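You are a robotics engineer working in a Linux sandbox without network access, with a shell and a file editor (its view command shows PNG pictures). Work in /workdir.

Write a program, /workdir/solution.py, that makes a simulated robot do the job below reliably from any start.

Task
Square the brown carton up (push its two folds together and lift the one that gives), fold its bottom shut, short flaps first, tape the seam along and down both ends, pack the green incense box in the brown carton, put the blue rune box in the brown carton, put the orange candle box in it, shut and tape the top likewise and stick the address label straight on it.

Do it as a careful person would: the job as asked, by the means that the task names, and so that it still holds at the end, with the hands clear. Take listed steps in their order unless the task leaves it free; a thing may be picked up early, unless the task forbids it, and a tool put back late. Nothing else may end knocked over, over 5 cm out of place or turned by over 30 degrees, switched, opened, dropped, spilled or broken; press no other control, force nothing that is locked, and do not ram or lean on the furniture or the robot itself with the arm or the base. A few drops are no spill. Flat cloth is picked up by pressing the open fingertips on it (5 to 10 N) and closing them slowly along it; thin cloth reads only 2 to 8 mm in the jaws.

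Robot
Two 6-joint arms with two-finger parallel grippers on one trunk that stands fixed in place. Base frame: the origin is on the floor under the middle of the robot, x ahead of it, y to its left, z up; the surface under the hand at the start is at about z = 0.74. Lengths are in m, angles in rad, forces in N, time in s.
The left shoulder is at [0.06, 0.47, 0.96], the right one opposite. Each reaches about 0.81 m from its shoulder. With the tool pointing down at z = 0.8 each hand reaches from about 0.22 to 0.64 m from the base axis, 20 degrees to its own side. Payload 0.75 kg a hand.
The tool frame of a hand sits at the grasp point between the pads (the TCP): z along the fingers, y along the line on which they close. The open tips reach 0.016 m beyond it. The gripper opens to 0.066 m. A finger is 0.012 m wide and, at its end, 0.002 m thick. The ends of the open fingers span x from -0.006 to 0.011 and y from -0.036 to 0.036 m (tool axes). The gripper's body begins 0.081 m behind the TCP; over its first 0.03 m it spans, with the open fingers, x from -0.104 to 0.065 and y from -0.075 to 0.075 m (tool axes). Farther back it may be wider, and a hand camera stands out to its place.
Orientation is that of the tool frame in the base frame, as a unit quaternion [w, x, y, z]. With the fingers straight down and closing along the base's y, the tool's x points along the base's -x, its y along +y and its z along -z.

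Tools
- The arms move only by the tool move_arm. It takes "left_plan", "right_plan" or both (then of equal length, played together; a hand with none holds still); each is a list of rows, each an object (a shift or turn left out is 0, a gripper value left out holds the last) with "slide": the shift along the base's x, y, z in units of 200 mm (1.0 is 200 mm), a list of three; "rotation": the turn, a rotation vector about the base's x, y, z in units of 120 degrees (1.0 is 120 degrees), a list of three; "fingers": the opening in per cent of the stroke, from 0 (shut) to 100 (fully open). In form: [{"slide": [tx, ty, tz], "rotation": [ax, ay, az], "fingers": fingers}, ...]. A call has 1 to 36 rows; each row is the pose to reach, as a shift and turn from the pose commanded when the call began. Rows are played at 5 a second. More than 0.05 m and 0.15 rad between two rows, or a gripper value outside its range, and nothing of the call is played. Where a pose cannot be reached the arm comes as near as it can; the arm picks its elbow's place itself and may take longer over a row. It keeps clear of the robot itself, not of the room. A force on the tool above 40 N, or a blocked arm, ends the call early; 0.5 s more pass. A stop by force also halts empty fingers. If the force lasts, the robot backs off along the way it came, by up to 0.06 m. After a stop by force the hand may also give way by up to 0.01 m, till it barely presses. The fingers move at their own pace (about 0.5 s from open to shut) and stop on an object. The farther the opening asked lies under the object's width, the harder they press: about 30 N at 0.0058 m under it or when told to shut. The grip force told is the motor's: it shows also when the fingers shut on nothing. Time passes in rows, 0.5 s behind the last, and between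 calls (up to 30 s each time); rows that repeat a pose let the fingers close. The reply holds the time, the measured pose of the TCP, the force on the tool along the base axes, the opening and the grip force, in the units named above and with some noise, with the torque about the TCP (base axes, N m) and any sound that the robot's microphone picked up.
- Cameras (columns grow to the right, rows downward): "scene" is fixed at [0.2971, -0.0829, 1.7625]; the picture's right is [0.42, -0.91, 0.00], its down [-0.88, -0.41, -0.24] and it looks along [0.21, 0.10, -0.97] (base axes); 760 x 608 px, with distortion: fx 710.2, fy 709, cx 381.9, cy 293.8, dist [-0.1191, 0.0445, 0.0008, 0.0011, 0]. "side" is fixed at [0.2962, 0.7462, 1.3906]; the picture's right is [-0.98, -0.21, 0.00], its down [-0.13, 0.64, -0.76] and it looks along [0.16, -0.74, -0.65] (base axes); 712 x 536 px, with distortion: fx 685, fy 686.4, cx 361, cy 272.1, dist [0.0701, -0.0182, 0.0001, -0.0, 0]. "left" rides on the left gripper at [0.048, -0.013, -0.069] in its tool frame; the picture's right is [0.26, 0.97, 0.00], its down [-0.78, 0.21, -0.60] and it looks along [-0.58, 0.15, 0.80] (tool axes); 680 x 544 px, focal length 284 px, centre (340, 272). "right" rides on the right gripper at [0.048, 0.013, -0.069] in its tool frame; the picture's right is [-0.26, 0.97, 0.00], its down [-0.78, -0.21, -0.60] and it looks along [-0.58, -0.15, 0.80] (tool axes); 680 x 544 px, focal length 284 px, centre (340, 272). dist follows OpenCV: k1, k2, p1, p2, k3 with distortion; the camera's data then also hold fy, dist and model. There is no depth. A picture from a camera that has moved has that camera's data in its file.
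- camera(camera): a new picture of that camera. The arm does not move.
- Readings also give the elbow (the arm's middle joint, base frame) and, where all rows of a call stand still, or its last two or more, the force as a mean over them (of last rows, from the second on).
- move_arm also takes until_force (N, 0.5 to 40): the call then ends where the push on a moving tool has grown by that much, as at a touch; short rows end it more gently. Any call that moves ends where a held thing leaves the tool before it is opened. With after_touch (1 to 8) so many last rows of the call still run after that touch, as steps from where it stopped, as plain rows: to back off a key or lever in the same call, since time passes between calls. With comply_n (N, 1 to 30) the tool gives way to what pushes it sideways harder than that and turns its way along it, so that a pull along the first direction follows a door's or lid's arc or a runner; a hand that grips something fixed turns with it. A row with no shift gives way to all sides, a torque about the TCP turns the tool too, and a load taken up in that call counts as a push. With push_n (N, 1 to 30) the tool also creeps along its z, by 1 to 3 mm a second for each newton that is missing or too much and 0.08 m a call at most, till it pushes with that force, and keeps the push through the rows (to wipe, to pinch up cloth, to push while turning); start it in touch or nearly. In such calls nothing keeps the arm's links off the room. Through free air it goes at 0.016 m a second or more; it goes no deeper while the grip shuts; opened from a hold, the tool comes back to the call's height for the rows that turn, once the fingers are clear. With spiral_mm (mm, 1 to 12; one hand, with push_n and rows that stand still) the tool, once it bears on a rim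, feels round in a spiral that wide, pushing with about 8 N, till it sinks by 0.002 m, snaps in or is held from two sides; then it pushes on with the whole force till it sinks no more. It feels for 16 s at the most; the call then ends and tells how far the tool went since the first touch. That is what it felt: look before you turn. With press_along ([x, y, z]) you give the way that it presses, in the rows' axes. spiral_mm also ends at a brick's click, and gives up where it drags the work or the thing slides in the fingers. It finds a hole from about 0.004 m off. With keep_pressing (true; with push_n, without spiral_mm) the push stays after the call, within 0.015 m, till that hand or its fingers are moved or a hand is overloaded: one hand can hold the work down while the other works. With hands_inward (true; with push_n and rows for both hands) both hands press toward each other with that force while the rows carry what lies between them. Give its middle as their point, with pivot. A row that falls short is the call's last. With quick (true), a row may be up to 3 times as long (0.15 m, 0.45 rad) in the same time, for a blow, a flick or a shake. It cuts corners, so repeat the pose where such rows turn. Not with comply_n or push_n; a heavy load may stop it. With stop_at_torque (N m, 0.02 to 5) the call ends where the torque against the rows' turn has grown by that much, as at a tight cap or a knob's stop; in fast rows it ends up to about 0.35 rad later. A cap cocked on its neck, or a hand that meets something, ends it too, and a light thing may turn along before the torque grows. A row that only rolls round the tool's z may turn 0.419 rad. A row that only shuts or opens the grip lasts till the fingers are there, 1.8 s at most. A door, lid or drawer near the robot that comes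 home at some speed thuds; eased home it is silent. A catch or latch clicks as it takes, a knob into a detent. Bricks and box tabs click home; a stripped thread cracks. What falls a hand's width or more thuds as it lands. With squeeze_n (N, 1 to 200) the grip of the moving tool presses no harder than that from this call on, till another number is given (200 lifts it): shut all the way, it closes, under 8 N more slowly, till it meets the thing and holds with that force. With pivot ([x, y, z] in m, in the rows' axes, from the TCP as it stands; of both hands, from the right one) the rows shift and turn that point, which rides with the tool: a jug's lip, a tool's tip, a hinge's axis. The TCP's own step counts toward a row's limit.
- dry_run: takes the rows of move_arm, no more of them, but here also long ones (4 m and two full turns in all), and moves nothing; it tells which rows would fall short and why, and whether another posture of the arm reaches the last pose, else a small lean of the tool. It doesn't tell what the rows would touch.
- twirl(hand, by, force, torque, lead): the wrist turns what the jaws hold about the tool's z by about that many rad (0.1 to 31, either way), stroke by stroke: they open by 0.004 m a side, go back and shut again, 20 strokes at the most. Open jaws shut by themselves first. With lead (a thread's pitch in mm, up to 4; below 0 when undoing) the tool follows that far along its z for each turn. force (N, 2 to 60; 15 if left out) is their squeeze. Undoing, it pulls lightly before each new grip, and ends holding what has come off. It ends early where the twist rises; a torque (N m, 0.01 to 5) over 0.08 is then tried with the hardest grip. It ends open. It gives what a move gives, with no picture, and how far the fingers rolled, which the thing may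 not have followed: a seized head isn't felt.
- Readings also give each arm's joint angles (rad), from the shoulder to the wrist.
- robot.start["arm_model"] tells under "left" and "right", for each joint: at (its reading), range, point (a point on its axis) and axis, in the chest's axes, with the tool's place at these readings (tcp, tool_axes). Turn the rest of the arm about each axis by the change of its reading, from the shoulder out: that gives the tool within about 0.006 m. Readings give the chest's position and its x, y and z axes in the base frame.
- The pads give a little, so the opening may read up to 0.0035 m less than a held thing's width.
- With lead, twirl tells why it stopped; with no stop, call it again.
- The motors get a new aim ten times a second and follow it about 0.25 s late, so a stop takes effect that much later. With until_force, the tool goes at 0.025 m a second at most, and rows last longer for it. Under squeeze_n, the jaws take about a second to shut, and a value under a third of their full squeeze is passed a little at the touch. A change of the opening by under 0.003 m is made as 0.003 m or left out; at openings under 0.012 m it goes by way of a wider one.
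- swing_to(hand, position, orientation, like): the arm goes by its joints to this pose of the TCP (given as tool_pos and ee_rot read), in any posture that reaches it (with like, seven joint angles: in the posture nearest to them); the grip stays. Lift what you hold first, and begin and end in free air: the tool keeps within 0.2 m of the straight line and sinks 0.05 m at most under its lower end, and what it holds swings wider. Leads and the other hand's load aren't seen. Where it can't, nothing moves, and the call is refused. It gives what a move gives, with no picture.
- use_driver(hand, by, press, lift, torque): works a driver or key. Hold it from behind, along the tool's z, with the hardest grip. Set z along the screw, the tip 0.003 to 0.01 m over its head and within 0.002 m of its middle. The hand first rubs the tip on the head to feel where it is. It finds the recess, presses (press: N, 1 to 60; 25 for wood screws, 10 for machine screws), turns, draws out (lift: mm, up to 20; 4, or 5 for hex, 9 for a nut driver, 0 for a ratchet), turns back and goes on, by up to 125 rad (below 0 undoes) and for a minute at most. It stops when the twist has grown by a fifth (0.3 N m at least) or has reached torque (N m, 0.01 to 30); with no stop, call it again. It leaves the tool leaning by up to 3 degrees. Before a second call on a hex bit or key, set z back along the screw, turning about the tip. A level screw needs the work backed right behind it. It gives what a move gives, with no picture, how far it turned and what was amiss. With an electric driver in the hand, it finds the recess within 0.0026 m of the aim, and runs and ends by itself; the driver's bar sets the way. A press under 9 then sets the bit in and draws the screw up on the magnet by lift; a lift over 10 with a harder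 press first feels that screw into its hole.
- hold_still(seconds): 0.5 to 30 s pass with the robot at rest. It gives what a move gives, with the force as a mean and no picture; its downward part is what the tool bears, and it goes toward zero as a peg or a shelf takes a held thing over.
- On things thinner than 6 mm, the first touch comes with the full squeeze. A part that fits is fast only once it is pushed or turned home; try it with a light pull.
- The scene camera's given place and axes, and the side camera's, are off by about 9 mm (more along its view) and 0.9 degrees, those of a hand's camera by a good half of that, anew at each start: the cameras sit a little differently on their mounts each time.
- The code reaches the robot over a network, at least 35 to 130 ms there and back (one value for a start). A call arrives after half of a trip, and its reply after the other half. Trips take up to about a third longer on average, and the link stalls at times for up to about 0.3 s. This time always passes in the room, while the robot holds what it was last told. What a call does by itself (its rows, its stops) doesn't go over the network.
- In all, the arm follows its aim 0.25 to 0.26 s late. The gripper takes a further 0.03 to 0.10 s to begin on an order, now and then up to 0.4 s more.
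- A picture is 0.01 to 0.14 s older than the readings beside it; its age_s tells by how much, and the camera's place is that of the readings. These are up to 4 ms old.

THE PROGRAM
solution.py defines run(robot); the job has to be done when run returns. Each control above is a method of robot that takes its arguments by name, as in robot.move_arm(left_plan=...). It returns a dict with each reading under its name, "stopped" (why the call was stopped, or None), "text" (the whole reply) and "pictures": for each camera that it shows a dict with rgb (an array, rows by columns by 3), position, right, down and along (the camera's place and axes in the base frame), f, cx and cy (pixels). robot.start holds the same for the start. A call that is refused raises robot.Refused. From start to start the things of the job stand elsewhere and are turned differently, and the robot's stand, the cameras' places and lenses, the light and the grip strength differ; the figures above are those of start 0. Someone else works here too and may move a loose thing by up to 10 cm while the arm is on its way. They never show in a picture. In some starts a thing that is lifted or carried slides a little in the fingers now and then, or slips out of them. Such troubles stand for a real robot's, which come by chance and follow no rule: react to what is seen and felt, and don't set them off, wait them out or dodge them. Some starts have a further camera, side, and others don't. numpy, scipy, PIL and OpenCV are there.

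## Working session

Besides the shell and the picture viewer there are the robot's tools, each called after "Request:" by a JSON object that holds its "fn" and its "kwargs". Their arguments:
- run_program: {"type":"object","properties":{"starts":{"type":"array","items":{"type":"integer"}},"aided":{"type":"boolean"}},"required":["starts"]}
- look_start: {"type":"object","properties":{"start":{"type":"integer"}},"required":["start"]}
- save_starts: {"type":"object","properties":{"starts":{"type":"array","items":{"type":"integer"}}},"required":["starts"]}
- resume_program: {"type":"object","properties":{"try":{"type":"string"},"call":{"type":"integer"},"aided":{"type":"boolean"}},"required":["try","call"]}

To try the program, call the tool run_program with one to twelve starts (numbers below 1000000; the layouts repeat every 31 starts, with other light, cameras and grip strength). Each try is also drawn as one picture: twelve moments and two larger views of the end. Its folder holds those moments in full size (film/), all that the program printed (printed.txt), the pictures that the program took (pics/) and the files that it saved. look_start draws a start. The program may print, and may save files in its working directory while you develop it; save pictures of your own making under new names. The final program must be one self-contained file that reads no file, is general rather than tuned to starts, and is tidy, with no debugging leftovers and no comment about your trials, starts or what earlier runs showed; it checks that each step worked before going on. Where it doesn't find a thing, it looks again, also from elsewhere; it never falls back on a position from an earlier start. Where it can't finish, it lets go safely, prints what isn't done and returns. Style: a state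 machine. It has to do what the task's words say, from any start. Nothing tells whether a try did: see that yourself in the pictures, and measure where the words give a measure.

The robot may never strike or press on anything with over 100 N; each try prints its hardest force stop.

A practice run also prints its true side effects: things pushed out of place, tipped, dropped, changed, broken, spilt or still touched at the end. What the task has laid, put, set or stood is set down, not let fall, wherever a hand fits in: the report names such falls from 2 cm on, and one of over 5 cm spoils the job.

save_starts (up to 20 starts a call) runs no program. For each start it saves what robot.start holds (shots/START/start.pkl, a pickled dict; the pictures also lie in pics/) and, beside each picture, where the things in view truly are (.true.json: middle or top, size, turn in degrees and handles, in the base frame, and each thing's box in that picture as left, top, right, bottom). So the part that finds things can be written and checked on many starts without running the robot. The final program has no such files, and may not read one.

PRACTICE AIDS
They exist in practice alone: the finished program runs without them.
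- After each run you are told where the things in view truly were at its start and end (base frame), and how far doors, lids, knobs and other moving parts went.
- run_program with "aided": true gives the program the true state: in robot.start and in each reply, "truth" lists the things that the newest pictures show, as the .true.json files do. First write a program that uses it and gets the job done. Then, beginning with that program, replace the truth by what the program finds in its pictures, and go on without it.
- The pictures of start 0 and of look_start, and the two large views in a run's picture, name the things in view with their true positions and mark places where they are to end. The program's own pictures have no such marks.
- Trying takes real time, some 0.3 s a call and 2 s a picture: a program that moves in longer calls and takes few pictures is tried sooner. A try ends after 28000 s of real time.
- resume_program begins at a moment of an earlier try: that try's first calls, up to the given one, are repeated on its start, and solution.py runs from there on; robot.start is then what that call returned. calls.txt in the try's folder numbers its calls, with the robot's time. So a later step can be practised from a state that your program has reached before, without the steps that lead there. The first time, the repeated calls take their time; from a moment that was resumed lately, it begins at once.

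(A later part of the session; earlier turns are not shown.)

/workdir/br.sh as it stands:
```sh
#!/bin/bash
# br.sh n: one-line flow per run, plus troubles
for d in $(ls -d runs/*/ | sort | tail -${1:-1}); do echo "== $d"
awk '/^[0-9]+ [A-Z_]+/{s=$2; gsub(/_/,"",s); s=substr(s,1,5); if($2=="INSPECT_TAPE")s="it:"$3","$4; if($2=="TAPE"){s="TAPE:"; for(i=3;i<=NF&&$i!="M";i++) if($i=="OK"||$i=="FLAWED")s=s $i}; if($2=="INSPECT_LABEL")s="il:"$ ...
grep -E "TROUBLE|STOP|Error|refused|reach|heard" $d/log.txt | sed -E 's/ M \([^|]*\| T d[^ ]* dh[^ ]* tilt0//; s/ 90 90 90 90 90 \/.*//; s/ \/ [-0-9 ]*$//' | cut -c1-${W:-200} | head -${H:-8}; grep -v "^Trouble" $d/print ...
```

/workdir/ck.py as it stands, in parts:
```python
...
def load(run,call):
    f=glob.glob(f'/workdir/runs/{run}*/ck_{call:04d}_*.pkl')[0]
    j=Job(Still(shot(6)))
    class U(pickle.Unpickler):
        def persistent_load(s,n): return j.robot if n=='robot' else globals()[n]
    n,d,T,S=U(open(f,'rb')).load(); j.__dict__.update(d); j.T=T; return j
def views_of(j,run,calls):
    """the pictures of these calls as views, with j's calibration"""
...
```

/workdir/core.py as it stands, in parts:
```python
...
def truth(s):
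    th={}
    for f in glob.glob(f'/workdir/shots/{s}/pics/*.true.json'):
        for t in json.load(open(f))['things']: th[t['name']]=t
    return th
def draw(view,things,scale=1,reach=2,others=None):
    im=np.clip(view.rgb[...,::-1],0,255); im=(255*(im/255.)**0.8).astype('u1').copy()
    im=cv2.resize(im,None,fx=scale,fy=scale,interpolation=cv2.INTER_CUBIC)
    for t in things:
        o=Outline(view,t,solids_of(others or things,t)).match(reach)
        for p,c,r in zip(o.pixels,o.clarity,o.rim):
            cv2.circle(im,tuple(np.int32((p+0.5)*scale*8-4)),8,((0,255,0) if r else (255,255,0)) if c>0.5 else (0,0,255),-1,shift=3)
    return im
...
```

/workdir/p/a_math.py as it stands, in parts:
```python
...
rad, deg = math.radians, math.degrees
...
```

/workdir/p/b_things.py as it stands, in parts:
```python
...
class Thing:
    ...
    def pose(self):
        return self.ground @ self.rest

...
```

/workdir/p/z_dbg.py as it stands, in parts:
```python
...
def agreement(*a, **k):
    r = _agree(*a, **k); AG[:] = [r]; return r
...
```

Request:
{"fn": "run_program", "kwargs": {"starts": [219,226,227,228,230,231,233], "aided": true}}

```text
start 219: the program ran to its end; ended at 1280 s after 735 calls; force stops 0; side effects: none; picture: runs/113_start219/film.png
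truly, at the start (base frame, m): brown carton middle [0.465, 0.085, 0.742], turned -90.0 degrees; green incense box middle [0.387, 0.382, 0.762], turned -86.0 degrees; brown carton inside top [0.42, 0.085, 0.818], turned -90.0 degrees; blue rune box middle [0.434, -0.542, 0.765], turned -16.0 degrees; orange candle box middle [0.438, -0.441, 0.774], turned -5.0 degrees; address label middle [0.522, 0.383, 0.824], turned -89.0 degrees; brown carton left bottom flap middle [0.38, 0.12, 0.748], turned to 0.0 degrees (shut 90.0, open 0.0); brown carton front bottom flap middle [0.376, 0.085, 0.742], turned to 0.0 degrees (shut 90.0, open 0.0); brown carton back bottom flap middle [0.376, -0.065, 0.751], turned to 0.0 degrees (shut 90.0, open 0.0); brown carton left wall middle [0.465, 0.12, 0.748], turned to 2.0 degrees (shut 90.0, open 0.0); brown carton back wall middle [0.465, -0.065, 0.751], turned to 178.0 degrees (shut 90.0, open 0.0); brown carton left top flap middle [0.55, 0.12, 0.748], turned to 0.0 degrees (shut 90.0, open 0.0); brown carton front top flap middle [0.554, 0.085, 0.742], turned to 0.0 degrees (shut 90.0, open 0.0); brown carton back top flap middle [0.554, -0.065, 0.751], turned to 0.0 degrees (shut 90.0, open 0.0); order board middle [0.487, 0.383, 0.744], turned -89.0 degrees; label feeder middle [0.548, 0.384, 0.786], turned -90.0 degrees
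truly, at the end (base frame, m): brown carton middle [0.518, -0.026, 0.792], turned -57.0 degrees; green incense box middle [0.421, -0.103, 0.76], turned -58.0 degrees; brown carton inside top [0.454, -0.068, 0.748], turned -57.0 degrees; blue rune box middle [0.496, -0.093, 0.763], turned 122.0 degrees; orange candle box middle [0.449, -0.017, 0.772], turned 32.0 degrees; address label middle [0.474, -0.049, 0.845], turned -147.0 degrees; brown carton back top flap middle [0.421, -0.09, 0.843], turned to 89.9 degrees (shut 90.0, open 0.0); brown carton back wall middle [0.39, -0.111, 0.792], turned to 90.1 degrees (shut 90.0, open 0.0); brown carton left top flap middle [0.413, -0.007, 0.839], turned to 89.9 degrees (shut 90.0, open 0.0); brown carton left wall middle [0.392, 0.025, 0.792], turned to 89.9 degrees (shut 90.0, open 0.0); brown carton right top flap middle [0.494, -0.13, 0.839], turned to 89.9 degrees (shut 90.0, open 0.0); brown carton back bottom flap middle [0.421, -0.09, 0.742], turned to 90.0 degrees (shut 90.0, open 0.0); brown carton front top flap middle [0.486, -0.047, 0.843], turned to 90.2 degrees (shut 90.0, open 0.0); brown carton right wall middle [0.515, -0.161, 0.792], turned to 89.9 degrees (shut 90.0, open 0.0); brown carton left bottom flap middle [0.413, -0.007, 0.745], turned to 89.7 degrees (shut 90.0, open 0.0); order board middle [0.487, 0.383, 0.744], turned -90.0 degrees
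truly, parts that move: brown carton left bottom flap turns from 90 (shut) to 0 (open) degrees: 0 at the start, -21.4 to 94.4 on the way, 89.7 at the end; brown carton front bottom flap turns from 90 (shut) to 0 (open) degrees: 0 at the start, -1.5 to 90.3 on the way, 90 at the end; brown carton back bottom flap turns from 90 (shut) to 0 (open) degrees: 0 at the start, -1.5 to 90.3 on the way, 90 at the end; brown carton left wall turns from 90 (shut) to 0 (open) degrees: 2 at the start, 2 to 109.5 on the way, 89.9 at the end; brown carton back wall turns from 90 (shut) to 0 (open) degrees: 178 at the start, 70.5 to 178 on the way, 90.1 at the end; brown carton left top flap turns from 90 (shut) to 0 (open) degrees: 0 at the start, -42.2 to 100 on the way, 89.9 at the end; brown carton front top flap turns from 90 (shut) to 0 (open) degrees: 0 at the start, -37.4 to 90.3 on the way, 90.2 at the end; brown carton back top flap turns from 90 (shut) to 0 (open) degrees: 0 at the start, -40.7 to 90.3 on the way, 89.9 at the end
Trouble as I tried to pick a box up: stopped in row 8 (right hand): the held thing left the tool; the commanded pose is now the measured one
The job is done.

start 226: the program ran to its end; ended at 767 s after 437 calls; force stops 0; side effects: none; picture: runs/113_start226/film.png
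truly, at the start (base frame, m): brown carton middle [0.44, 0.048, 0.742], turned -79.0 degrees; green incense box middle [0.534, 0.221, 0.762], turned 1.0 degrees; brown carton inside top [0.396, 0.04, 0.818], turned -79.0 degrees; blue rune box middle [0.595, -0.504, 0.765], turned 80.0 degrees; orange candle box middle [0.494, -0.509, 0.774], turned 91.0 degrees; address label middle [0.539, 0.356, 0.824], turned -2.0 degrees; brown carton left wall middle [0.433, 0.083, 0.748], turned to 2.0 degrees (shut 90.0, open 0.0); brown carton left bottom flap middle [0.35, 0.066, 0.748], turned to 0.0 degrees (shut 90.0, open 0.0); brown carton back bottom flap middle [0.382, -0.116, 0.751], turned to 0.0 degrees (shut 90.0, open 0.0); brown carton front bottom flap middle [0.353, 0.031, 0.742], turned to 0.0 degrees (shut 90.0, open 0.0); brown carton left top flap middle [0.517, 0.099, 0.748], turned to 0.0 degrees (shut 90.0, open 0.0); brown carton back wall middle [0.469, -0.099, 0.751], turned to 178.0 degrees (shut 90.0, open 0.0); brown carton front top flap middle [0.527, 0.066, 0.742], turned to 0.0 degrees (shut 90.0, open 0.0); red tape gun middle [0.489, -0.362, 0.778], turned -175.0 degrees; order board middle [0.538, 0.321, 0.744], turned -2.0 degrees; brown carton back top flap middle [0.556, -0.081, 0.751], turned to 0.0 degrees (shut 90.0, open 0.0)
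truly, at the end (base frame, m): brown carton middle [0.488, -0.014, 0.792], turned -92.0 degrees; green incense box middle [0.534, 0.221, 0.762], turned 1.0 degrees; brown carton inside top [0.411, -0.011, 0.748], turned -92.0 degrees; blue rune box middle [0.595, -0.504, 0.765], turned 80.0 degrees; orange candle box middle [0.494, -0.509, 0.774], turned 91.0 degrees; address label middle [0.539, 0.356, 0.824], turned -2.0 degrees; brown carton left top flap middle [0.416, 0.125, 0.868], turned to -40.7 degrees (shut 90.0, open 0.0); brown carton right top flap middle [0.406, -0.148, 0.868], turned to -41.4 degrees (shut 90.0, open 0.0); brown carton left wall middle [0.416, 0.1, 0.792], turned to 89.7 degrees (shut 90.0, open 0.0); order board middle [0.538, 0.321, 0.744], turned -2.0 degrees; label feeder middle [0.54, 0.382, 0.786], turned -2.0 degrees; brown carton right wall middle [0.407, -0.123, 0.792], turned to 89.7 degrees (shut 90.0, open 0.0); brown carton back top flap middle [0.31, -0.008, 0.873], turned to -39.4 degrees (shut 90.0, open 0.0); brown carton front top flap middle [0.51, -0.015, 0.874], turned to -35.6 degrees (shut 90.0, open 0.0); brown carton left bottom flap middle [0.414, 0.062, 0.745], turned to 89.8 degrees (shut 90.0, open 0.0); red tape gun middle [0.487, -0.361, 0.778], turned -177.0 degrees
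truly, parts that move: brown carton left wall turns from 90 (shut) to 0 (open) degrees: 2 at the start, 2 to 109 on the way, 89.7 at the end; brown carton left bottom flap turns from 90 (shut) to 0 (open) degrees: 0 at the start, -20.9 to 90 on the way, 89.8 at the end; brown carton back bottom flap turns from 90 (shut) to 0 (open) degrees: 0 at the start, -1.4 to 90.3 on the way, 90 at the end; brown carton front bottom flap turns from 90 (shut) to 0 (open) degrees: 0 at the start, -1.5 to 90.3 on the way, 90.1 at the end; brown carton left top flap turns from 90 (shut) to 0 (open) degrees: 0 at the start, -40.7 to 0 on the way, -40.7 at the end; brown carton back wall turns from 90 (shut) to 0 (open) degrees: 178 at the start, 71 to 178 on the way, 90.3 at the end; brown carton front top flap turns from 90 (shut) to 0 (open) degrees: 0 at the start, -35.7 to 1.3 on the way, -35.6 at the end; brown carton back top flap turns from 90 (shut) to 0 (open) degrees: 0 at the start, -39.5 to 1.8 on the way, -39.4 at the end
Trouble as I tried to pick a box up: the green incense box is not where it was
Trouble as I tried to pick a box up: the green incense box is not where it was
Trouble as I tried to pick a box up: the green incense box is not where it was
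Trouble as I tried to pick a box up: the green incense box is not where it was
Trouble as I tried to pick a box up: the green incense box is not where it was

start 227: the program ran to its end; ended at 921 s after 490 calls; force stops 5, the hardest at 54 N; side effects: order board is still touched; picture: runs/113_start227/film.png
truly, at the start (base frame, m): brown carton middle [0.385, -0.016, 0.742], turned -86.0 degrees; green incense box middle [0.378, 0.273, 0.762], turned -71.0 degrees; brown carton inside top [0.341, -0.019, 0.818], turned -86.0 degrees; blue rune box middle [0.34, -0.569, 0.765], turned -4.0 degrees; orange candle box middle [0.323, -0.469, 0.774], turned 7.0 degrees; address label middle [0.508, 0.309, 0.824], turned -74.0 degrees; brown carton back wall middle [0.395, -0.165, 0.751], turned to 178.0 degrees (shut 90.0, open 0.0); brown carton back bottom flap middle [0.307, -0.171, 0.751], turned to 0.0 degrees (shut 90.0, open 0.0); brown carton back top flap middle [0.484, -0.159, 0.751], turned to 0.0 degrees (shut 90.0, open 0.0); brown carton front bottom flap middle [0.297, -0.022, 0.742], turned to 0.0 degrees (shut 90.0, open 0.0); brown carton left bottom flap middle [0.298, 0.014, 0.748], turned to 0.0 degrees (shut 90.0, open 0.0); brown carton left wall middle [0.383, 0.019, 0.748], turned to 2.0 degrees (shut 90.0, open 0.0); brown carton front top flap middle [0.474, -0.01, 0.742], turned to 0.0 degrees (shut 90.0, open 0.0); red tape gun middle [0.468, -0.447, 0.778], turned 101.0 degrees; brown carton left top flap middle [0.468, 0.025, 0.748], turned to 0.0 degrees (shut 90.0, open 0.0); tape gun board middle [0.407, -0.448, 0.744], turned 1.0 degrees
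truly, at the end (base frame, m): brown carton middle [0.492, -0.016, 0.792], turned -93.0 degrees; green incense box middle [0.42, 0.271, 0.762], turned -68.0 degrees; brown carton inside top [0.416, -0.012, 0.748], turned -93.0 degrees; blue rune box middle [0.34, -0.569, 0.765], turned -4.0 degrees; orange candle box middle [0.323, -0.469, 0.774], turned 7.0 degrees; address label middle [0.508, 0.309, 0.824], turned -74.0 degrees; order board middle [0.474, 0.3, 0.744], turned -74.0 degrees; label feeder middle [0.533, 0.316, 0.786], turned -74.0 degrees; brown carton right top flap middle [0.408, -0.149, 0.867], turned to -42.5 degrees (shut 90.0, open 0.0); brown carton left top flap middle [0.423, 0.125, 0.868], turned to -41.9 degrees (shut 90.0, open 0.0); brown carton left wall middle [0.422, 0.1, 0.792], turned to 89.9 degrees (shut 90.0, open 0.0); brown carton left bottom flap middle [0.42, 0.062, 0.745], turned to 89.8 degrees (shut 90.0, open 0.0); brown carton right wall middle [0.409, -0.123, 0.792], turned to 89.9 degrees (shut 90.0, open 0.0); brown carton back top flap middle [0.314, -0.006, 0.872], turned to -41.3 degrees (shut 90.0, open 0.0); purple moon cloth middle [0.468, 0.555, 0.763], its own corners [[0.4, 0.593, 0.74], [0.387, 0.482, 0.741], [0.607, 0.464, 0.74], [0.526, 0.664, 0.74]], 38% lying open; brown carton back bottom flap middle [0.377, -0.01, 0.742], turned to 90.0 degrees (shut 90.0, open 0.0)
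truly, parts that move: brown carton back wall turns from 90 (shut) to 0 (open) degrees: 178 at the start, 70.5 to 178 on the way, 90.1 at the end; brown carton back bottom flap turns from 90 (shut) to 0 (open) degrees: 0 at the start, -1.4 to 90.3 on the way, 90 at the end; brown carton back top flap turns from 90 (shut) to 0 (open) degrees: 0 at the start, -41.4 to 1.9 on the way, -41.3 at the end; brown carton front bottom flap turns from 90 (shut) to 0 (open) degrees: 0 at the start, -1.5 to 90.3 on the way, 90.1 at the end; brown carton left bottom flap turns from 90 (shut) to 0 (open) degrees: 0 at the start, -21.4 to 95.8 on the way, 89.8 at the end; brown carton left wall turns from 90 (shut) to 0 (open) degrees: 2 at the start, 2 to 109.5 on the way, 89.9 at the end; brown carton front top flap turns from 90 (shut) to 0 (open) degrees: 0 at the start, -37.9 to 1.6 on the way, -37.9 at the end; brown carton left top flap turns from 90 (shut) to 0 (open) degrees: 0 at the start, -41.9 to 1.2 on the way, -41.9 at the end
Trouble as I tried to pick a box up: stopped in row 4 (left hand): the force on the tool passed its limit at 42 N (the readings are from after the stop); the commanded pose is now the measured one
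Trouble as I tried to pick a box up: stopped in row 4 (left hand): the force on the tool passed its limit at 47 N (the readings are from after the stop); the commanded pose is now the measured one
Trouble as I tried to pick a box up: stopped in row 4 (left hand): the force on the tool passed its limit at 51 N (the readings are from after the stop); the commanded pose is now the measured one
Trouble as I tried to pick a box up: stopped in row 4 (left hand): the force on the tool passed its limit at 52 N (the readings are from after the stop); the commanded pose is now the measured one
Trouble as I tried to pick a box up: stopped in row 4 (left hand): the force on the tool passed its limit at 54 N (the readings are from after the stop); the commanded pose is now the measured one

start 228: the program ran to its end; ended at 1359 s after 777 calls; force stops 0; side effects: none; picture: runs/113_start228/film.png
truly, at the start (base frame, m): brown carton middle [0.492, 0.033, 0.742], turned -91.0 degrees; green incense box middle [0.415, 0.285, 0.762], turned -87.0 degrees; brown carton inside top [0.447, 0.034, 0.818], turned -91.0 degrees; blue rune box middle [0.485, -0.582, 0.765], turned 2.0 degrees; orange candle box middle [0.458, -0.484, 0.774], turned 13.0 degrees; address label middle [0.55, 0.285, 0.824], turned -90.0 degrees; brown carton left bottom flap middle [0.407, 0.07, 0.748], turned to 0.0 degrees (shut 90.0, open 0.0); brown carton front bottom flap middle [0.403, 0.035, 0.742], turned to 0.0 degrees (shut 90.0, open 0.0); brown carton back bottom flap middle [0.401, -0.115, 0.751], turned to 0.0 degrees (shut 90.0, open 0.0); brown carton left wall middle [0.492, 0.069, 0.748], turned to 2.0 degrees (shut 90.0, open 0.0); brown carton back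 wall middle [0.49, -0.116, 0.751], turned to 178.0 degrees (shut 90.0, open 0.0); brown carton left top flap middle [0.577, 0.068, 0.748], turned to 0.0 degrees (shut 90.0, open 0.0); brown carton back top flap middle [0.579, -0.118, 0.751], turned to 0.0 degrees (shut 90.0, open 0.0); brown carton front top flap middle [0.58, 0.032, 0.742], turned to 0.0 degrees (shut 90.0, open 0.0); order board middle [0.515, 0.285, 0.744], turned -90.0 degrees; label feeder middle [0.576, 0.285, 0.786], turned -90.0 degrees
truly, at the end (base frame, m): brown carton middle [0.513, -0.037, 0.792], turned -56.0 degrees; green incense box middle [0.418, -0.115, 0.76], turned -54.0 degrees; blue rune box middle [0.492, -0.101, 0.763], turned 124.0 degrees; orange candle box middle [0.44, -0.028, 0.772], turned -146.0 degrees; address label middle [0.432, -0.097, 0.845], turned -146.0 degrees; brown carton back top flap middle [0.418, -0.102, 0.843], turned to 90.1 degrees (shut 90.0, open 0.0); brown carton back wall middle [0.386, -0.124, 0.792], turned to 90.2 degrees (shut 90.0, open 0.0); brown carton left top flap middle [0.408, -0.019, 0.839], turned to 89.8 degrees (shut 90.0, open 0.0); brown carton right top flap middle [0.491, -0.141, 0.839], turned to 89.8 degrees (shut 90.0, open 0.0); brown carton left wall middle [0.387, 0.012, 0.792], turned to 89.8 degrees (shut 90.0, open 0.0); brown carton back bottom flap middle [0.418, -0.102, 0.742], turned to 90.0 degrees (shut 90.0, open 0.0); brown carton front top flap middle [0.481, -0.059, 0.843], turned to 90.1 degrees (shut 90.0, open 0.0); brown carton right wall middle [0.512, -0.173, 0.792], turned to 89.8 degrees (shut 90.0, open 0.0); brown carton left bottom flap middle [0.408, -0.019, 0.745], turned to 89.7 degrees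 (shut 90.0, open 0.0); order board middle [0.515, 0.285, 0.744], turned -90.0 degrees; brown carton front bottom flap middle [0.481, -0.059, 0.742], turned to 90.0 degrees (shut 90.0, open 0.0)
truly, parts that move: brown carton left bottom flap turns from 90 (shut) to 0 (open) degrees: 0 at the start, -21.1 to 90 on the way, 89.7 at the end; brown carton front bottom flap turns from 90 (shut) to 0 (open) degrees: 0 at the start, -1.5 to 90.3 on the way, 90 at the end; brown carton back bottom flap turns from 90 (shut) to 0 (open) degrees: 0 at the start, -1.5 to 90.3 on the way, 90 at the end; brown carton left wall turns from 90 (shut) to 0 (open) degrees: 2 at the start, 2 to 109.6 on the way, 89.8 at the end; brown carton back wall turns from 90 (shut) to 0 (open) degrees: 178 at the start, 70.4 to 178 on the way, 90.2 at the end; brown carton left top flap turns from 90 (shut) to 0 (open) degrees: 0 at the start, -41.4 to 96.5 on the way, 89.8 at the end; brown carton back top flap turns from 90 (shut) to 0 (open) degrees: 0 at the start, -38.4 to 90.3 on the way, 90.1 at the end; brown carton front top flap turns from 90 (shut) to 0 (open) degrees: 0 at the start, -35.8 to 90.3 on the way, 90.1 at the end
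Trouble as I tried to put a box into the carton: stopped in row 4 (right hand): the held thing left the tool; the commanded pose is now the measured one
The job is done.

start 230: the program ran to its end; ended at 1739 s after 935 calls; force stops 0; side effects: none; picture: runs/113_start230/film.png
truly, at the start (base frame, m): brown carton middle [0.465, 0.085, 0.742], turned -90.0 degrees; green incense box middle [0.408, 0.453, 0.762], turned -174.0 degrees; brown carton inside top [0.42, 0.085, 0.818], turned -90.0 degrees; blue rune box middle [0.663, -0.45, 0.765], turned 102.0 degrees; orange candle box middle [0.572, -0.493, 0.774], turned 113.0 degrees; address label middle [0.416, 0.318, 0.824], turned -177.0 degrees; brown carton left bottom flap middle [0.38, 0.12, 0.748], turned to 0.0 degrees (shut 90.0, open 0.0); brown carton front bottom flap middle [0.376, 0.085, 0.742], turned to 0.0 degrees (shut 90.0, open 0.0); label feeder middle [0.418, 0.292, 0.786], turned -177.0 degrees; brown carton left wall middle [0.465, 0.12, 0.748], turned to 2.0 degrees (shut 90.0, open 0.0); brown carton back bottom flap middle [0.376, -0.065, 0.751], turned to 0.0 degrees (shut 90.0, open 0.0); brown carton left top flap middle [0.55, 0.12, 0.748], turned to 0.0 degrees (shut 90.0, open 0.0); order board middle [0.414, 0.353, 0.744], turned -177.0 degrees; brown carton front top flap middle [0.554, 0.085, 0.742], turned to 0.0 degrees (shut 90.0, open 0.0); brown carton back wall middle [0.465, -0.065, 0.751], turned to 178.0 degrees (shut 90.0, open 0.0); brown carton back top flap middle [0.554, -0.065, 0.751], turned to 0.0 degrees (shut 90.0, open 0.0)
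truly, at the end (base frame, m): brown carton middle [0.53, -0.036, 0.792], turned -57.0 degrees; green incense box middle [0.431, -0.105, 0.76], turned 125.0 degrees; brown carton inside top [0.466, -0.078, 0.748], turned -57.0 degrees; blue rune box middle [0.505, -0.104, 0.763], turned 122.0 degrees; orange candle box middle [0.461, -0.022, 0.772], turned -148.0 degrees; address label middle [0.49, -0.057, 0.846], turned -146.0 degrees; label feeder middle [0.418, 0.292, 0.786], turned -177.0 degrees; brown carton back wall middle [0.401, -0.121, 0.792], turned to 90.3 degrees (shut 90.0, open 0.0); brown carton back top flap middle [0.433, -0.1, 0.843], turned to 89.9 degrees (shut 90.0, open 0.0); brown carton left top flap middle [0.426, -0.017, 0.839], turned to 89.9 degrees (shut 90.0, open 0.0); brown carton left wall middle [0.405, 0.015, 0.792], turned to 89.7 degrees (shut 90.0, open 0.0); order board middle [0.414, 0.353, 0.744], turned -177.0 degrees; brown carton right top flap middle [0.506, -0.14, 0.839], turned to 89.9 degrees (shut 90.0, open 0.0); brown carton back bottom flap middle [0.433, -0.1, 0.742], turned to 90.0 degrees (shut 90.0, open 0.0); brown carton front top flap middle [0.498, -0.057, 0.843], turned to 90.2 degrees (shut 90.0, open 0.0); brown carton right wall middle [0.527, -0.172, 0.792], turned to 89.7 degrees (shut 90.0, open 0.0)
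truly, parts that move: brown carton left bottom flap turns from 90 (shut) to 0 (open) degrees: 0 at the start, -22.2 to 92.8 on the way, 89.7 at the end; brown carton front bottom flap turns from 90 (shut) to 0 (open) degrees: 0 at the start, -1.5 to 90.3 on the way, 90 at the end; brown carton left wall turns from 90 (shut) to 0 (open) degrees: 2 at the start, 2 to 109.8 on the way, 89.7 at the end; brown carton back bottom flap turns from 90 (shut) to 0 (open) degrees: 0 at the start, -1.4 to 90.3 on the way, 90 at the end; brown carton left top flap turns from 90 (shut) to 0 (open) degrees: 0 at the start, -42.5 to 97 on the way, 89.9 at the end; brown carton front top flap turns from 90 (shut) to 0 (open) degrees: 0 at the start, -39.9 to 90.3 on the way, 90.2 at the end; brown carton back wall turns from 90 (shut) to 0 (open) degrees: 178 at the start, 70.2 to 178 on the way, 90.3 at the end; brown carton back top flap turns from 90 (shut) to 0 (open) degrees: 0 at the start, -41.6 to 90.3 on the way, 89.9 at the end
Trouble as I tried to press the long flaps in: the carton is not as expected
The job is done.

start 231: the program ran to its end; ended at 1345 s after 745 calls; force stops 0; side effects: none; picture: runs/113_start231/film.png
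truly, at the start (base frame, m): brown carton middle [0.415, 0.048, 0.742], turned -79.0 degrees; green incense box middle [0.359, 0.326, 0.762], turned -88.0 degrees; brown carton inside top [0.372, 0.039, 0.818], turned -79.0 degrees; blue rune box middle [0.568, -0.501, 0.765], turned 72.0 degrees; orange candle box middle [0.467, -0.493, 0.774], turned 83.0 degrees; address label middle [0.494, 0.325, 0.824], turned -91.0 degrees; brown carton left bottom flap middle [0.325, 0.066, 0.748], turned to 0.0 degrees (shut 90.0, open 0.0); brown carton left wall middle [0.408, 0.083, 0.748], turned to 2.0 degrees (shut 90.0, open 0.0); brown carton front bottom flap middle [0.328, 0.031, 0.742], turned to 0.0 degrees (shut 90.0, open 0.0); brown carton left top flap middle [0.492, 0.099, 0.748], turned to 0.0 degrees (shut 90.0, open 0.0); brown carton front top flap middle [0.502, 0.066, 0.742], turned to 0.0 degrees (shut 90.0, open 0.0); brown carton back bottom flap middle [0.358, -0.116, 0.751], turned to 0.0 degrees (shut 90.0, open 0.0); brown carton back wall middle [0.445, -0.099, 0.751], turned to 178.0 degrees (shut 90.0, open 0.0); label feeder middle [0.52, 0.324, 0.786], turned -91.0 degrees; order board middle [0.459, 0.325, 0.744], turned -91.0 degrees; brown carton back top flap middle [0.532, -0.081, 0.751], turned to 0.0 degrees (shut 90.0, open 0.0)
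truly, at the end (base frame, m): brown carton middle [0.517, -0.026, 0.792], turned -57.0 degrees; green incense box middle [0.421, -0.102, 0.76], turned -59.0 degrees; brown carton inside top [0.452, -0.068, 0.748], turned -57.0 degrees; blue rune box middle [0.493, -0.09, 0.763], turned 123.0 degrees; address label middle [0.474, -0.047, 0.845], turned -146.0 degrees; brown carton back top flap middle [0.42, -0.089, 0.843], turned to 89.9 degrees (shut 90.0, open 0.0); brown carton back wall middle [0.388, -0.11, 0.792], turned to 90.3 degrees (shut 90.0, open 0.0); brown carton left top flap middle [0.412, -0.006, 0.839], turned to 89.9 degrees (shut 90.0, open 0.0); brown carton left wall middle [0.392, 0.026, 0.792], turned to 89.7 degrees (shut 90.0, open 0.0); brown carton right top flap middle [0.492, -0.13, 0.839], turned to 89.9 degrees (shut 90.0, open 0.0); red tape gun middle [0.479, -0.345, 0.778], turned 177.0 degrees; brown carton back bottom flap middle [0.42, -0.089, 0.742], turned to 90.0 degrees (shut 90.0, open 0.0); brown carton front top flap middle [0.485, -0.047, 0.843], turned to 90.2 degrees (shut 90.0, open 0.0); order board middle [0.459, 0.325, 0.744], turned -91.0 degrees; brown carton right wall middle [0.513, -0.162, 0.792], turned to 89.7 degrees (shut 90.0, open 0.0); brown carton left bottom flap middle [0.412, -0.006, 0.745], turned to 89.7 degrees (shut 90.0, open 0.0)
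truly, parts that move: brown carton left bottom flap turns from 90 (shut) to 0 (open) degrees: 0 at the start, -22.6 to 92 on the way, 89.7 at the end; brown carton left wall turns from 90 (shut) to 0 (open) degrees: 2 at the start, 2 to 108.8 on the way, 89.7 at the end; brown carton front bottom flap turns from 90 (shut) to 0 (open) degrees: 0 at the start, -1.4 to 90.3 on the way, 90 at the end; brown carton left top flap turns from 90 (shut) to 0 (open) degrees: 0 at the start, -42.7 to 95.3 on the way, 89.9 at the end; brown carton front top flap turns from 90 (shut) to 0 (open) degrees: 0 at the start, -38 to 90.2 on the way, 90.2 at the end; brown carton back bottom flap turns from 90 (shut) to 0 (open) degrees: 0 at the start, -0.3 to 90.3 on the way, 90 at the end; brown carton back wall turns from 90 (shut) to 0 (open) degrees: 178 at the start, 71.2 to 178 on the way, 90.3 at the end; brown carton back top flap turns from 90 (shut) to 0 (open) degrees: 0 at the start, -40.7 to 90.3 on the way, 89.9 at the end
Trouble as I tried to pick a box up: the blue rune box is not where it was
The job is done.

start 233: the program ran to its end; ended at 1311 s after 725 calls; force stops 0; side effects: none; picture: runs/113_start233/film.png
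truly, at the start (base frame, m): brown carton middle [0.365, 0.135, 0.742], turned -90.0 degrees; green incense box middle [0.34, 0.31, 0.762], turned 7.0 degrees; brown carton inside top [0.32, 0.135, 0.818], turned -90.0 degrees; blue rune box middle [0.558, -0.458, 0.765], turned 77.0 degrees; orange candle box middle [0.456, -0.46, 0.774], turned 88.0 degrees; address label middle [0.332, 0.445, 0.824], turned 4.0 degrees; label feeder middle [0.33, 0.471, 0.786], turned 3.0 degrees; order board middle [0.334, 0.41, 0.744], turned 4.0 degrees; brown carton left wall middle [0.365, 0.17, 0.748], turned to 2.0 degrees (shut 90.0, open 0.0); brown carton left top flap middle [0.45, 0.17, 0.748], turned to 0.0 degrees (shut 90.0, open 0.0); brown carton left bottom flap middle [0.28, 0.17, 0.748], turned to 0.0 degrees (shut 90.0, open 0.0); brown carton back bottom flap middle [0.276, -0.015, 0.751], turned to 0.0 degrees (shut 90.0, open 0.0); brown carton front top flap middle [0.454, 0.135, 0.742], turned to 0.0 degrees (shut 90.0, open 0.0); brown carton back wall middle [0.365, -0.015, 0.751], turned to 178.0 degrees (shut 90.0, open 0.0); brown carton front bottom flap middle [0.276, 0.135, 0.742], turned to 0.0 degrees (shut 90.0, open 0.0); brown carton back top flap middle [0.454, -0.015, 0.751], turned to 0.0 degrees (shut 90.0, open 0.0)
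truly, at the end (base frame, m): brown carton middle [0.514, -0.023, 0.792], turned -56.0 degrees; green incense box middle [0.42, -0.099, 0.76], turned -56.0 degrees; blue rune box middle [0.493, -0.091, 0.763], turned 124.0 degrees; orange candle box middle [0.443, -0.015, 0.772], turned 123.0 degrees; address label middle [0.428, -0.078, 0.845], turned -145.0 degrees; brown carton back top flap middle [0.419, -0.089, 0.843], turned to 90.2 degrees (shut 90.0, open 0.0); brown carton back wall middle [0.388, -0.11, 0.792], turned to 90.2 degrees (shut 90.0, open 0.0); order board middle [0.334, 0.41, 0.744], turned 4.0 degrees; red tape gun middle [0.465, -0.309, 0.778], turned -178.0 degrees; brown carton left top flap middle [0.41, -0.006, 0.839], turned to 89.9 degrees (shut 90.0, open 0.0); brown carton left wall middle [0.388, 0.026, 0.792], turned to 89.8 degrees (shut 90.0, open 0.0); label feeder middle [0.33, 0.471, 0.786], turned 4.0 degrees; brown carton right top flap middle [0.492, -0.128, 0.839], turned to 89.9 degrees (shut 90.0, open 0.0); brown carton back bottom flap middle [0.419, -0.089, 0.742], turned to 90.0 degrees (shut 90.0, open 0.0); brown carton front top flap middle [0.483, -0.045, 0.843], turned to 90.2 degrees (shut 90.0, open 0.0); brown carton right wall middle [0.514, -0.159, 0.792], turned to 89.8 degrees (shut 90.0, open 0.0)
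truly, parts that move: brown carton left wall turns from 90 (shut) to 0 (open) degrees: 2 at the start, 2 to 110.1 on the way, 89.8 at the end; brown carton left top flap turns from 90 (shut) to 0 (open) degrees: 0 at the start, -42.2 to 98.5 on the way, 89.9 at the end; brown carton left bottom flap turns from 90 (shut) to 0 (open) degrees: 0 at the start, -22 to 93.1 on the way, 89.7 at the end; brown carton back bottom flap turns from 90 (shut) to 0 (open) degrees: 0 at the start, -0.9 to 90.3 on the way, 90 at the end; brown carton front top flap turns from 90 (shut) to 0 (open) degrees: 0 at the start, -38.7 to 90.3 on the way, 90.2 at the end; brown carton back wall turns from 90 (shut) to 0 (open) degrees: 178 at the start, 69.9 to 178 on the way, 90.2 at the end; brown carton front bottom flap turns from 90 (shut) to 0 (open) degrees: 0 at the start, -1.5 to 90.3 on the way, 90 at the end; brown carton back top flap turns from 90 (shut) to 0 (open) degrees: 0 at the start, -40.6 to 90.3 on the way, 90.2 at the end
The job is done.
```

```bash
cd /workdir; ./br.sh 7
```

```text
== runs/113_start219/
SURVE SQUAR STAND TRUEU BEND SHORT SHORT LONGF CREAS TURN TAKEG TAPE:OK it:##0.62,##0.51 PUTGU TURN TIPOV STAND SPREA SPREA PICK STOW PICK!437 RECOV PICK STOW PICK STOW SHORT LONGF CREAS TURN TAKEG TAPE:OK it:##0.61,##0.44 PUTGU PEEL STICK il:True addre(5,-28,53)-0 M-0.1 
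  #450 STOP stopped in row 8 (right hand): the held thing left the tool; the commanded pose is now the measured one
437 PICK TROUBLE #450 stopped in row 8 (right hand): the held thing left the tool; the commanded pose is now the measured one ['follow', 'play', 'check'] cf1.00 w51.3 last1.00 90 -42 -42 -41 -37
The job is done.
== runs/113_start226/
SURVE SQUAR STAND TRUEU BEND SHORT LONGF CREAS TURN TAKEG TAPE:OK it:##0.60,##0.51 PUTGU TURN TIPOV STAND SPREA SPREA PICK!386 RECOV PICK!398 RECOV PICK!410 RECOV PICK!422 RECOV PICK!434 
386 PICK TROUBLE #389 the green incense box is not where it was ['pick', 'spot'] last0.50 90 -41 -41 -39 -36
398 PICK TROUBLE #401 the green incense box is not where it was ['pick', 'spot'] last0.47 90 -41 -41 -39 -36
410 PICK TROUBLE #413 the green incense box is not where it was ['pick', 'spot'] last0.52 90 -41 -41 -39 -36
422 PICK TROUBLE #425 the green incense box is not where it was ['pick', 'spot'] last0.49 90 -41 -41 -39 -36
434 PICK TROUBLE #437 the green incense box is not where it was ['pick', 'spot'] last0.53 90 -41 -41 -39 -36
== runs/113_start227/
SURVE LINEU SQUAR STAND BEND SHORT LONGF CREAS TURN TAKEG TAPE:OK it:##0.33,##0.56 PUTGU TURN TIPOV STAND SPREA SPREA PICK!382 RECOV PICK!405 RECOV PICK!430 RECOV PICK!452 RECOV PICK!477 
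  #395 STOP stopped in row 4 (left hand): the force on the tool passed its limit at 42 N (the readings are from after the stop); the commanded pose is now the mea
382 PICK TROUBLE #395 stopped in row 4 (left hand): the force on the tool passed its limit at 42 N (the readings are from after the stop); the commanded pose is now the measured one ['follow', 'play',
  #420 STOP stopped in row 4 (left hand): the force on the tool passed its limit at 47 N (the readings are from after the stop); the commanded pose is now the mea
405 PICK TROUBLE #420 stopped in row 4 (left hand): the force on the tool passed its limit at 47 N (the readings are from after the stop); the commanded pose is now the measured one ['follow', 'play',
  #442 STOP stopped in row 4 (left hand): the force on the tool passed its limit at 51 N (the readings are from after the stop); the commanded pose is now the mea
430 PICK TROUBLE #442 stopped in row 4 (left hand): the force on the tool passed its limit at 51 N (the readings are from after the stop); the commanded pose is now the measured one ['follow', 'play',
  #467 STOP stopped in row 4 (left hand): the force on the tool passed its limit at 52 N (the readings are from after the stop); the commanded pose is now the mea
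452 PICK TROUBLE #467 stopped in row 4 (left hand): the force on the tool passed its limit at 52 N (the readings are from after the stop); the commanded pose is now the measured one ['follow', 'play',
== runs/113_start228/
SURVE LINEU SQUAR STAND BEND SHORT LONGF CREAS TURN TAKEG TAPE:OK it:##0.52,##0.55 PUTGU TURN TIPOV STAND SPREA SPREA PICK STOW PICK STOW PICK STOW!454 RECOV PICK STOW SHORT LONGF CREAS TURN TAKEG TAPE:FLAWED it:.................-0.13,M TAPE:OK it:##0.43,##0.46 PUTGU PEEL STICK il:True addre(-4,24,53)-0 M-0.2 
  #455 STOP stopped in row 4 (right hand): the held thing left the tool; the commanded pose is now the measured one
  #455 heard thud
454 STOW TROUBLE #455 stopped in row 4 (right hand): the held thing left the tool; the commanded pose is now the measured one ['pass_through', 'play', 'check'] last1.00 90 -41 -41 -38 -36
  #598 swing_to was refused: it found no way there; nothing moved
The job is done.
== runs/113_start230/
SURVE LINEU SQUAR STAND BEND SHORT SHORT LONGF CREAS!190 RECOV TURN TAKEG TAPE:OK it:##0.41,##0.48 PUTGU TURN TIPOV STAND SPREA SPREA PICK STOW PICK STOW PICK STOW SHORT LONGF CREAS TURN TAKEG TAPE:OK it:##0.46,.....0.00 TAPE:OK it:##0.46,.....0.02 TAPE:OK it:##0.49,.....0.02 PUTGU TAKEG TAPE:OK it:##0.43,##0.51 PUTGU PEEL STICK il:True addre(5,-32,54)1 M0.5 
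190 CREASE TROUBLE #204 the carton is not as expected ['crease_long_flaps', 'watch'] cf0.90 last0.57 M (422,3,866) h91 90 87 87 45 45 | T d(1,-2,0) dh-7.7 tilt1 90 86 86 44 44
The job is done.
== runs/113_start231/
SURVE LINEU SQUAR STAND TRUEU BEND SHORT SHORT LONGF CREAS TURN TAKEG TAPE:OK it:##0.56,##0.54 PUTGU TURN TIPOV STAND SPREA SPREA PICK STOW PICK!452 RECOV PICK STOW PICK STOW SHORT LONGF CREAS TURN TAKEG TAPE:OK it:##0.59,##0.61 PUTGU PEEL STICK il:True addre(6,-30,53)1 M1.9 
452 PICK TROUBLE #457 the blue rune box is not where it was ['pick', 'come_to', 'confirm'] last0.08 90 -43 -43 -41 -38
  #632 swing_to was refused: it found no way there; nothing moved
The job is done.
== runs/113_start233/
SURVE LINEU SQUAR STAND TRUEU BEND SHORT SHORT LONGF CREAS TURN TAKEG TAPE:OK it:##0.63,##0.63 PUTGU TURN TIPOV STAND SPREA SPREA PICK STOW PICK STOW PICK STOW SHORT LONGF CREAS TURN TAKEG TAPE:OK it:##0.61,##0.62 PUTGU PEEL STICK il:True addre(4,25,53)1 M0.4 
  #427 swing_to was refused: it found no way there; nothing moved
The job is done.
```

```bash
cd /workdir && export OMP_NUM_THREADS=1 OPENBLAS_NUM_THREADS=1 && grep -E "PICK" runs/113_start227/log.txt | cut -c150-330; cat > t57.py <<'EOF'
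exec(open('/workdir/ck.py').read())
j=load('113_start226',386); b=j.boxes[0]; vs=views_of(j,'113_start226',range(387,390)); ims=[]
print(b.pose.p,deg(b.pose.yaw),j.T['green incense box']['centre'])
for v in vs:
    print(v.file,agreement(b,[v],j.things),agreement(b,[v],j.things,reach=5)); ims.append(draw(v,[b],1,2,j.things)[:544,:680])
j=load('113_start227',382); b=j.boxes[0]; vs=views_of(j,'113_start227',range(383,395))
print(b.pose.p,deg(b.pose.yaw),j.T['green incense box']['centre'])
for v in vs:
    print(v.file,agreement(b,[v],j.things),agreement(b,[v],j.things,reach=5),v.truth.get('green incense box',{}).get('centre'))
ims+= [draw(v,[b],1,2,j.things)[:544,:680] for v in vs[-2:]]
cv2.imwrite('v/o.png',np.vstack([np.hstack(ims[:2]),np.hstack(ims[-2:])]))
EOF
python3 t57.py
```

```text
ded pose is now the measured one ['follow', 'play', 'check'] cf0.44 last0.44 M (417,-9,793) h87 90 -43 -43 -42 -39 | T d(2,3,1) dh0.7 tilt0 90 -42 -42 -41 -38 / 90 90 90 90
ded pose is now the measured one ['follow', 'play', 'check'] cf0.83 last0.83 M (418,-9,793) h87 90 -43 -43 -42 -37 | T d(2,2,1) dh0.5 tilt0 90 -42 -42 -41 -38 / 90 90 90 90
ded pose is now the measured one ['follow', 'play', 'check'] cf0.91 last0.91 M (417,-9,793) h87 90 -43 -43 -43 -37 | T d(2,3,1) dh0.5 tilt0 90 -42 -42 -41 -38 / 90 90 90 90
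ded pose is now the measured one ['follow', 'play', 'check'] cf0.92 last0.92 M (417,-9,793) h87 90 -43 -44 -42 -38 | T d(1,3,1) dh0.6 tilt0 90 -42 -42 -41 -38 / 90 90 90 90
ded pose is now the measured one ['follow', 'play', 'check'] cf0.90 last0.90 M (417,-9,793) h87 90 -44 -44 -43 -39 | T d(1,3,1) dh0.5 tilt0 90 -42 -42 -41 -38 / 90 90 90 90
[0.5389 0.2266 0.762 ] -178.89616061558084 [0.534, 0.221, 0.762]
/workdir/runs/113_start226/pics/420_scene.png 0.9955445210123298 0.9963886765830489
/workdir/runs/113_start226/pics/422_left.png 0.43795178517138217 0.8831530576143183
[0.3766 0.2754 0.762 ] 109.22049840667927 [0.378, 0.273, 0.762]
/workdir/runs/113_start227/pics/414_scene.png 0.9542395030445674 0.9546880159265001 [0.378, 0.273, 0.762]
/workdir/runs/113_start227/pics/416_left.png 0.8476290655401713 0.9178036669302092 [0.378, 0.273, 0.762]
/workdir/runs/113_start227/pics/421_left.png 0.22724770462341978 0.3570188021110898 [0.42, 0.271, 0.762]
```

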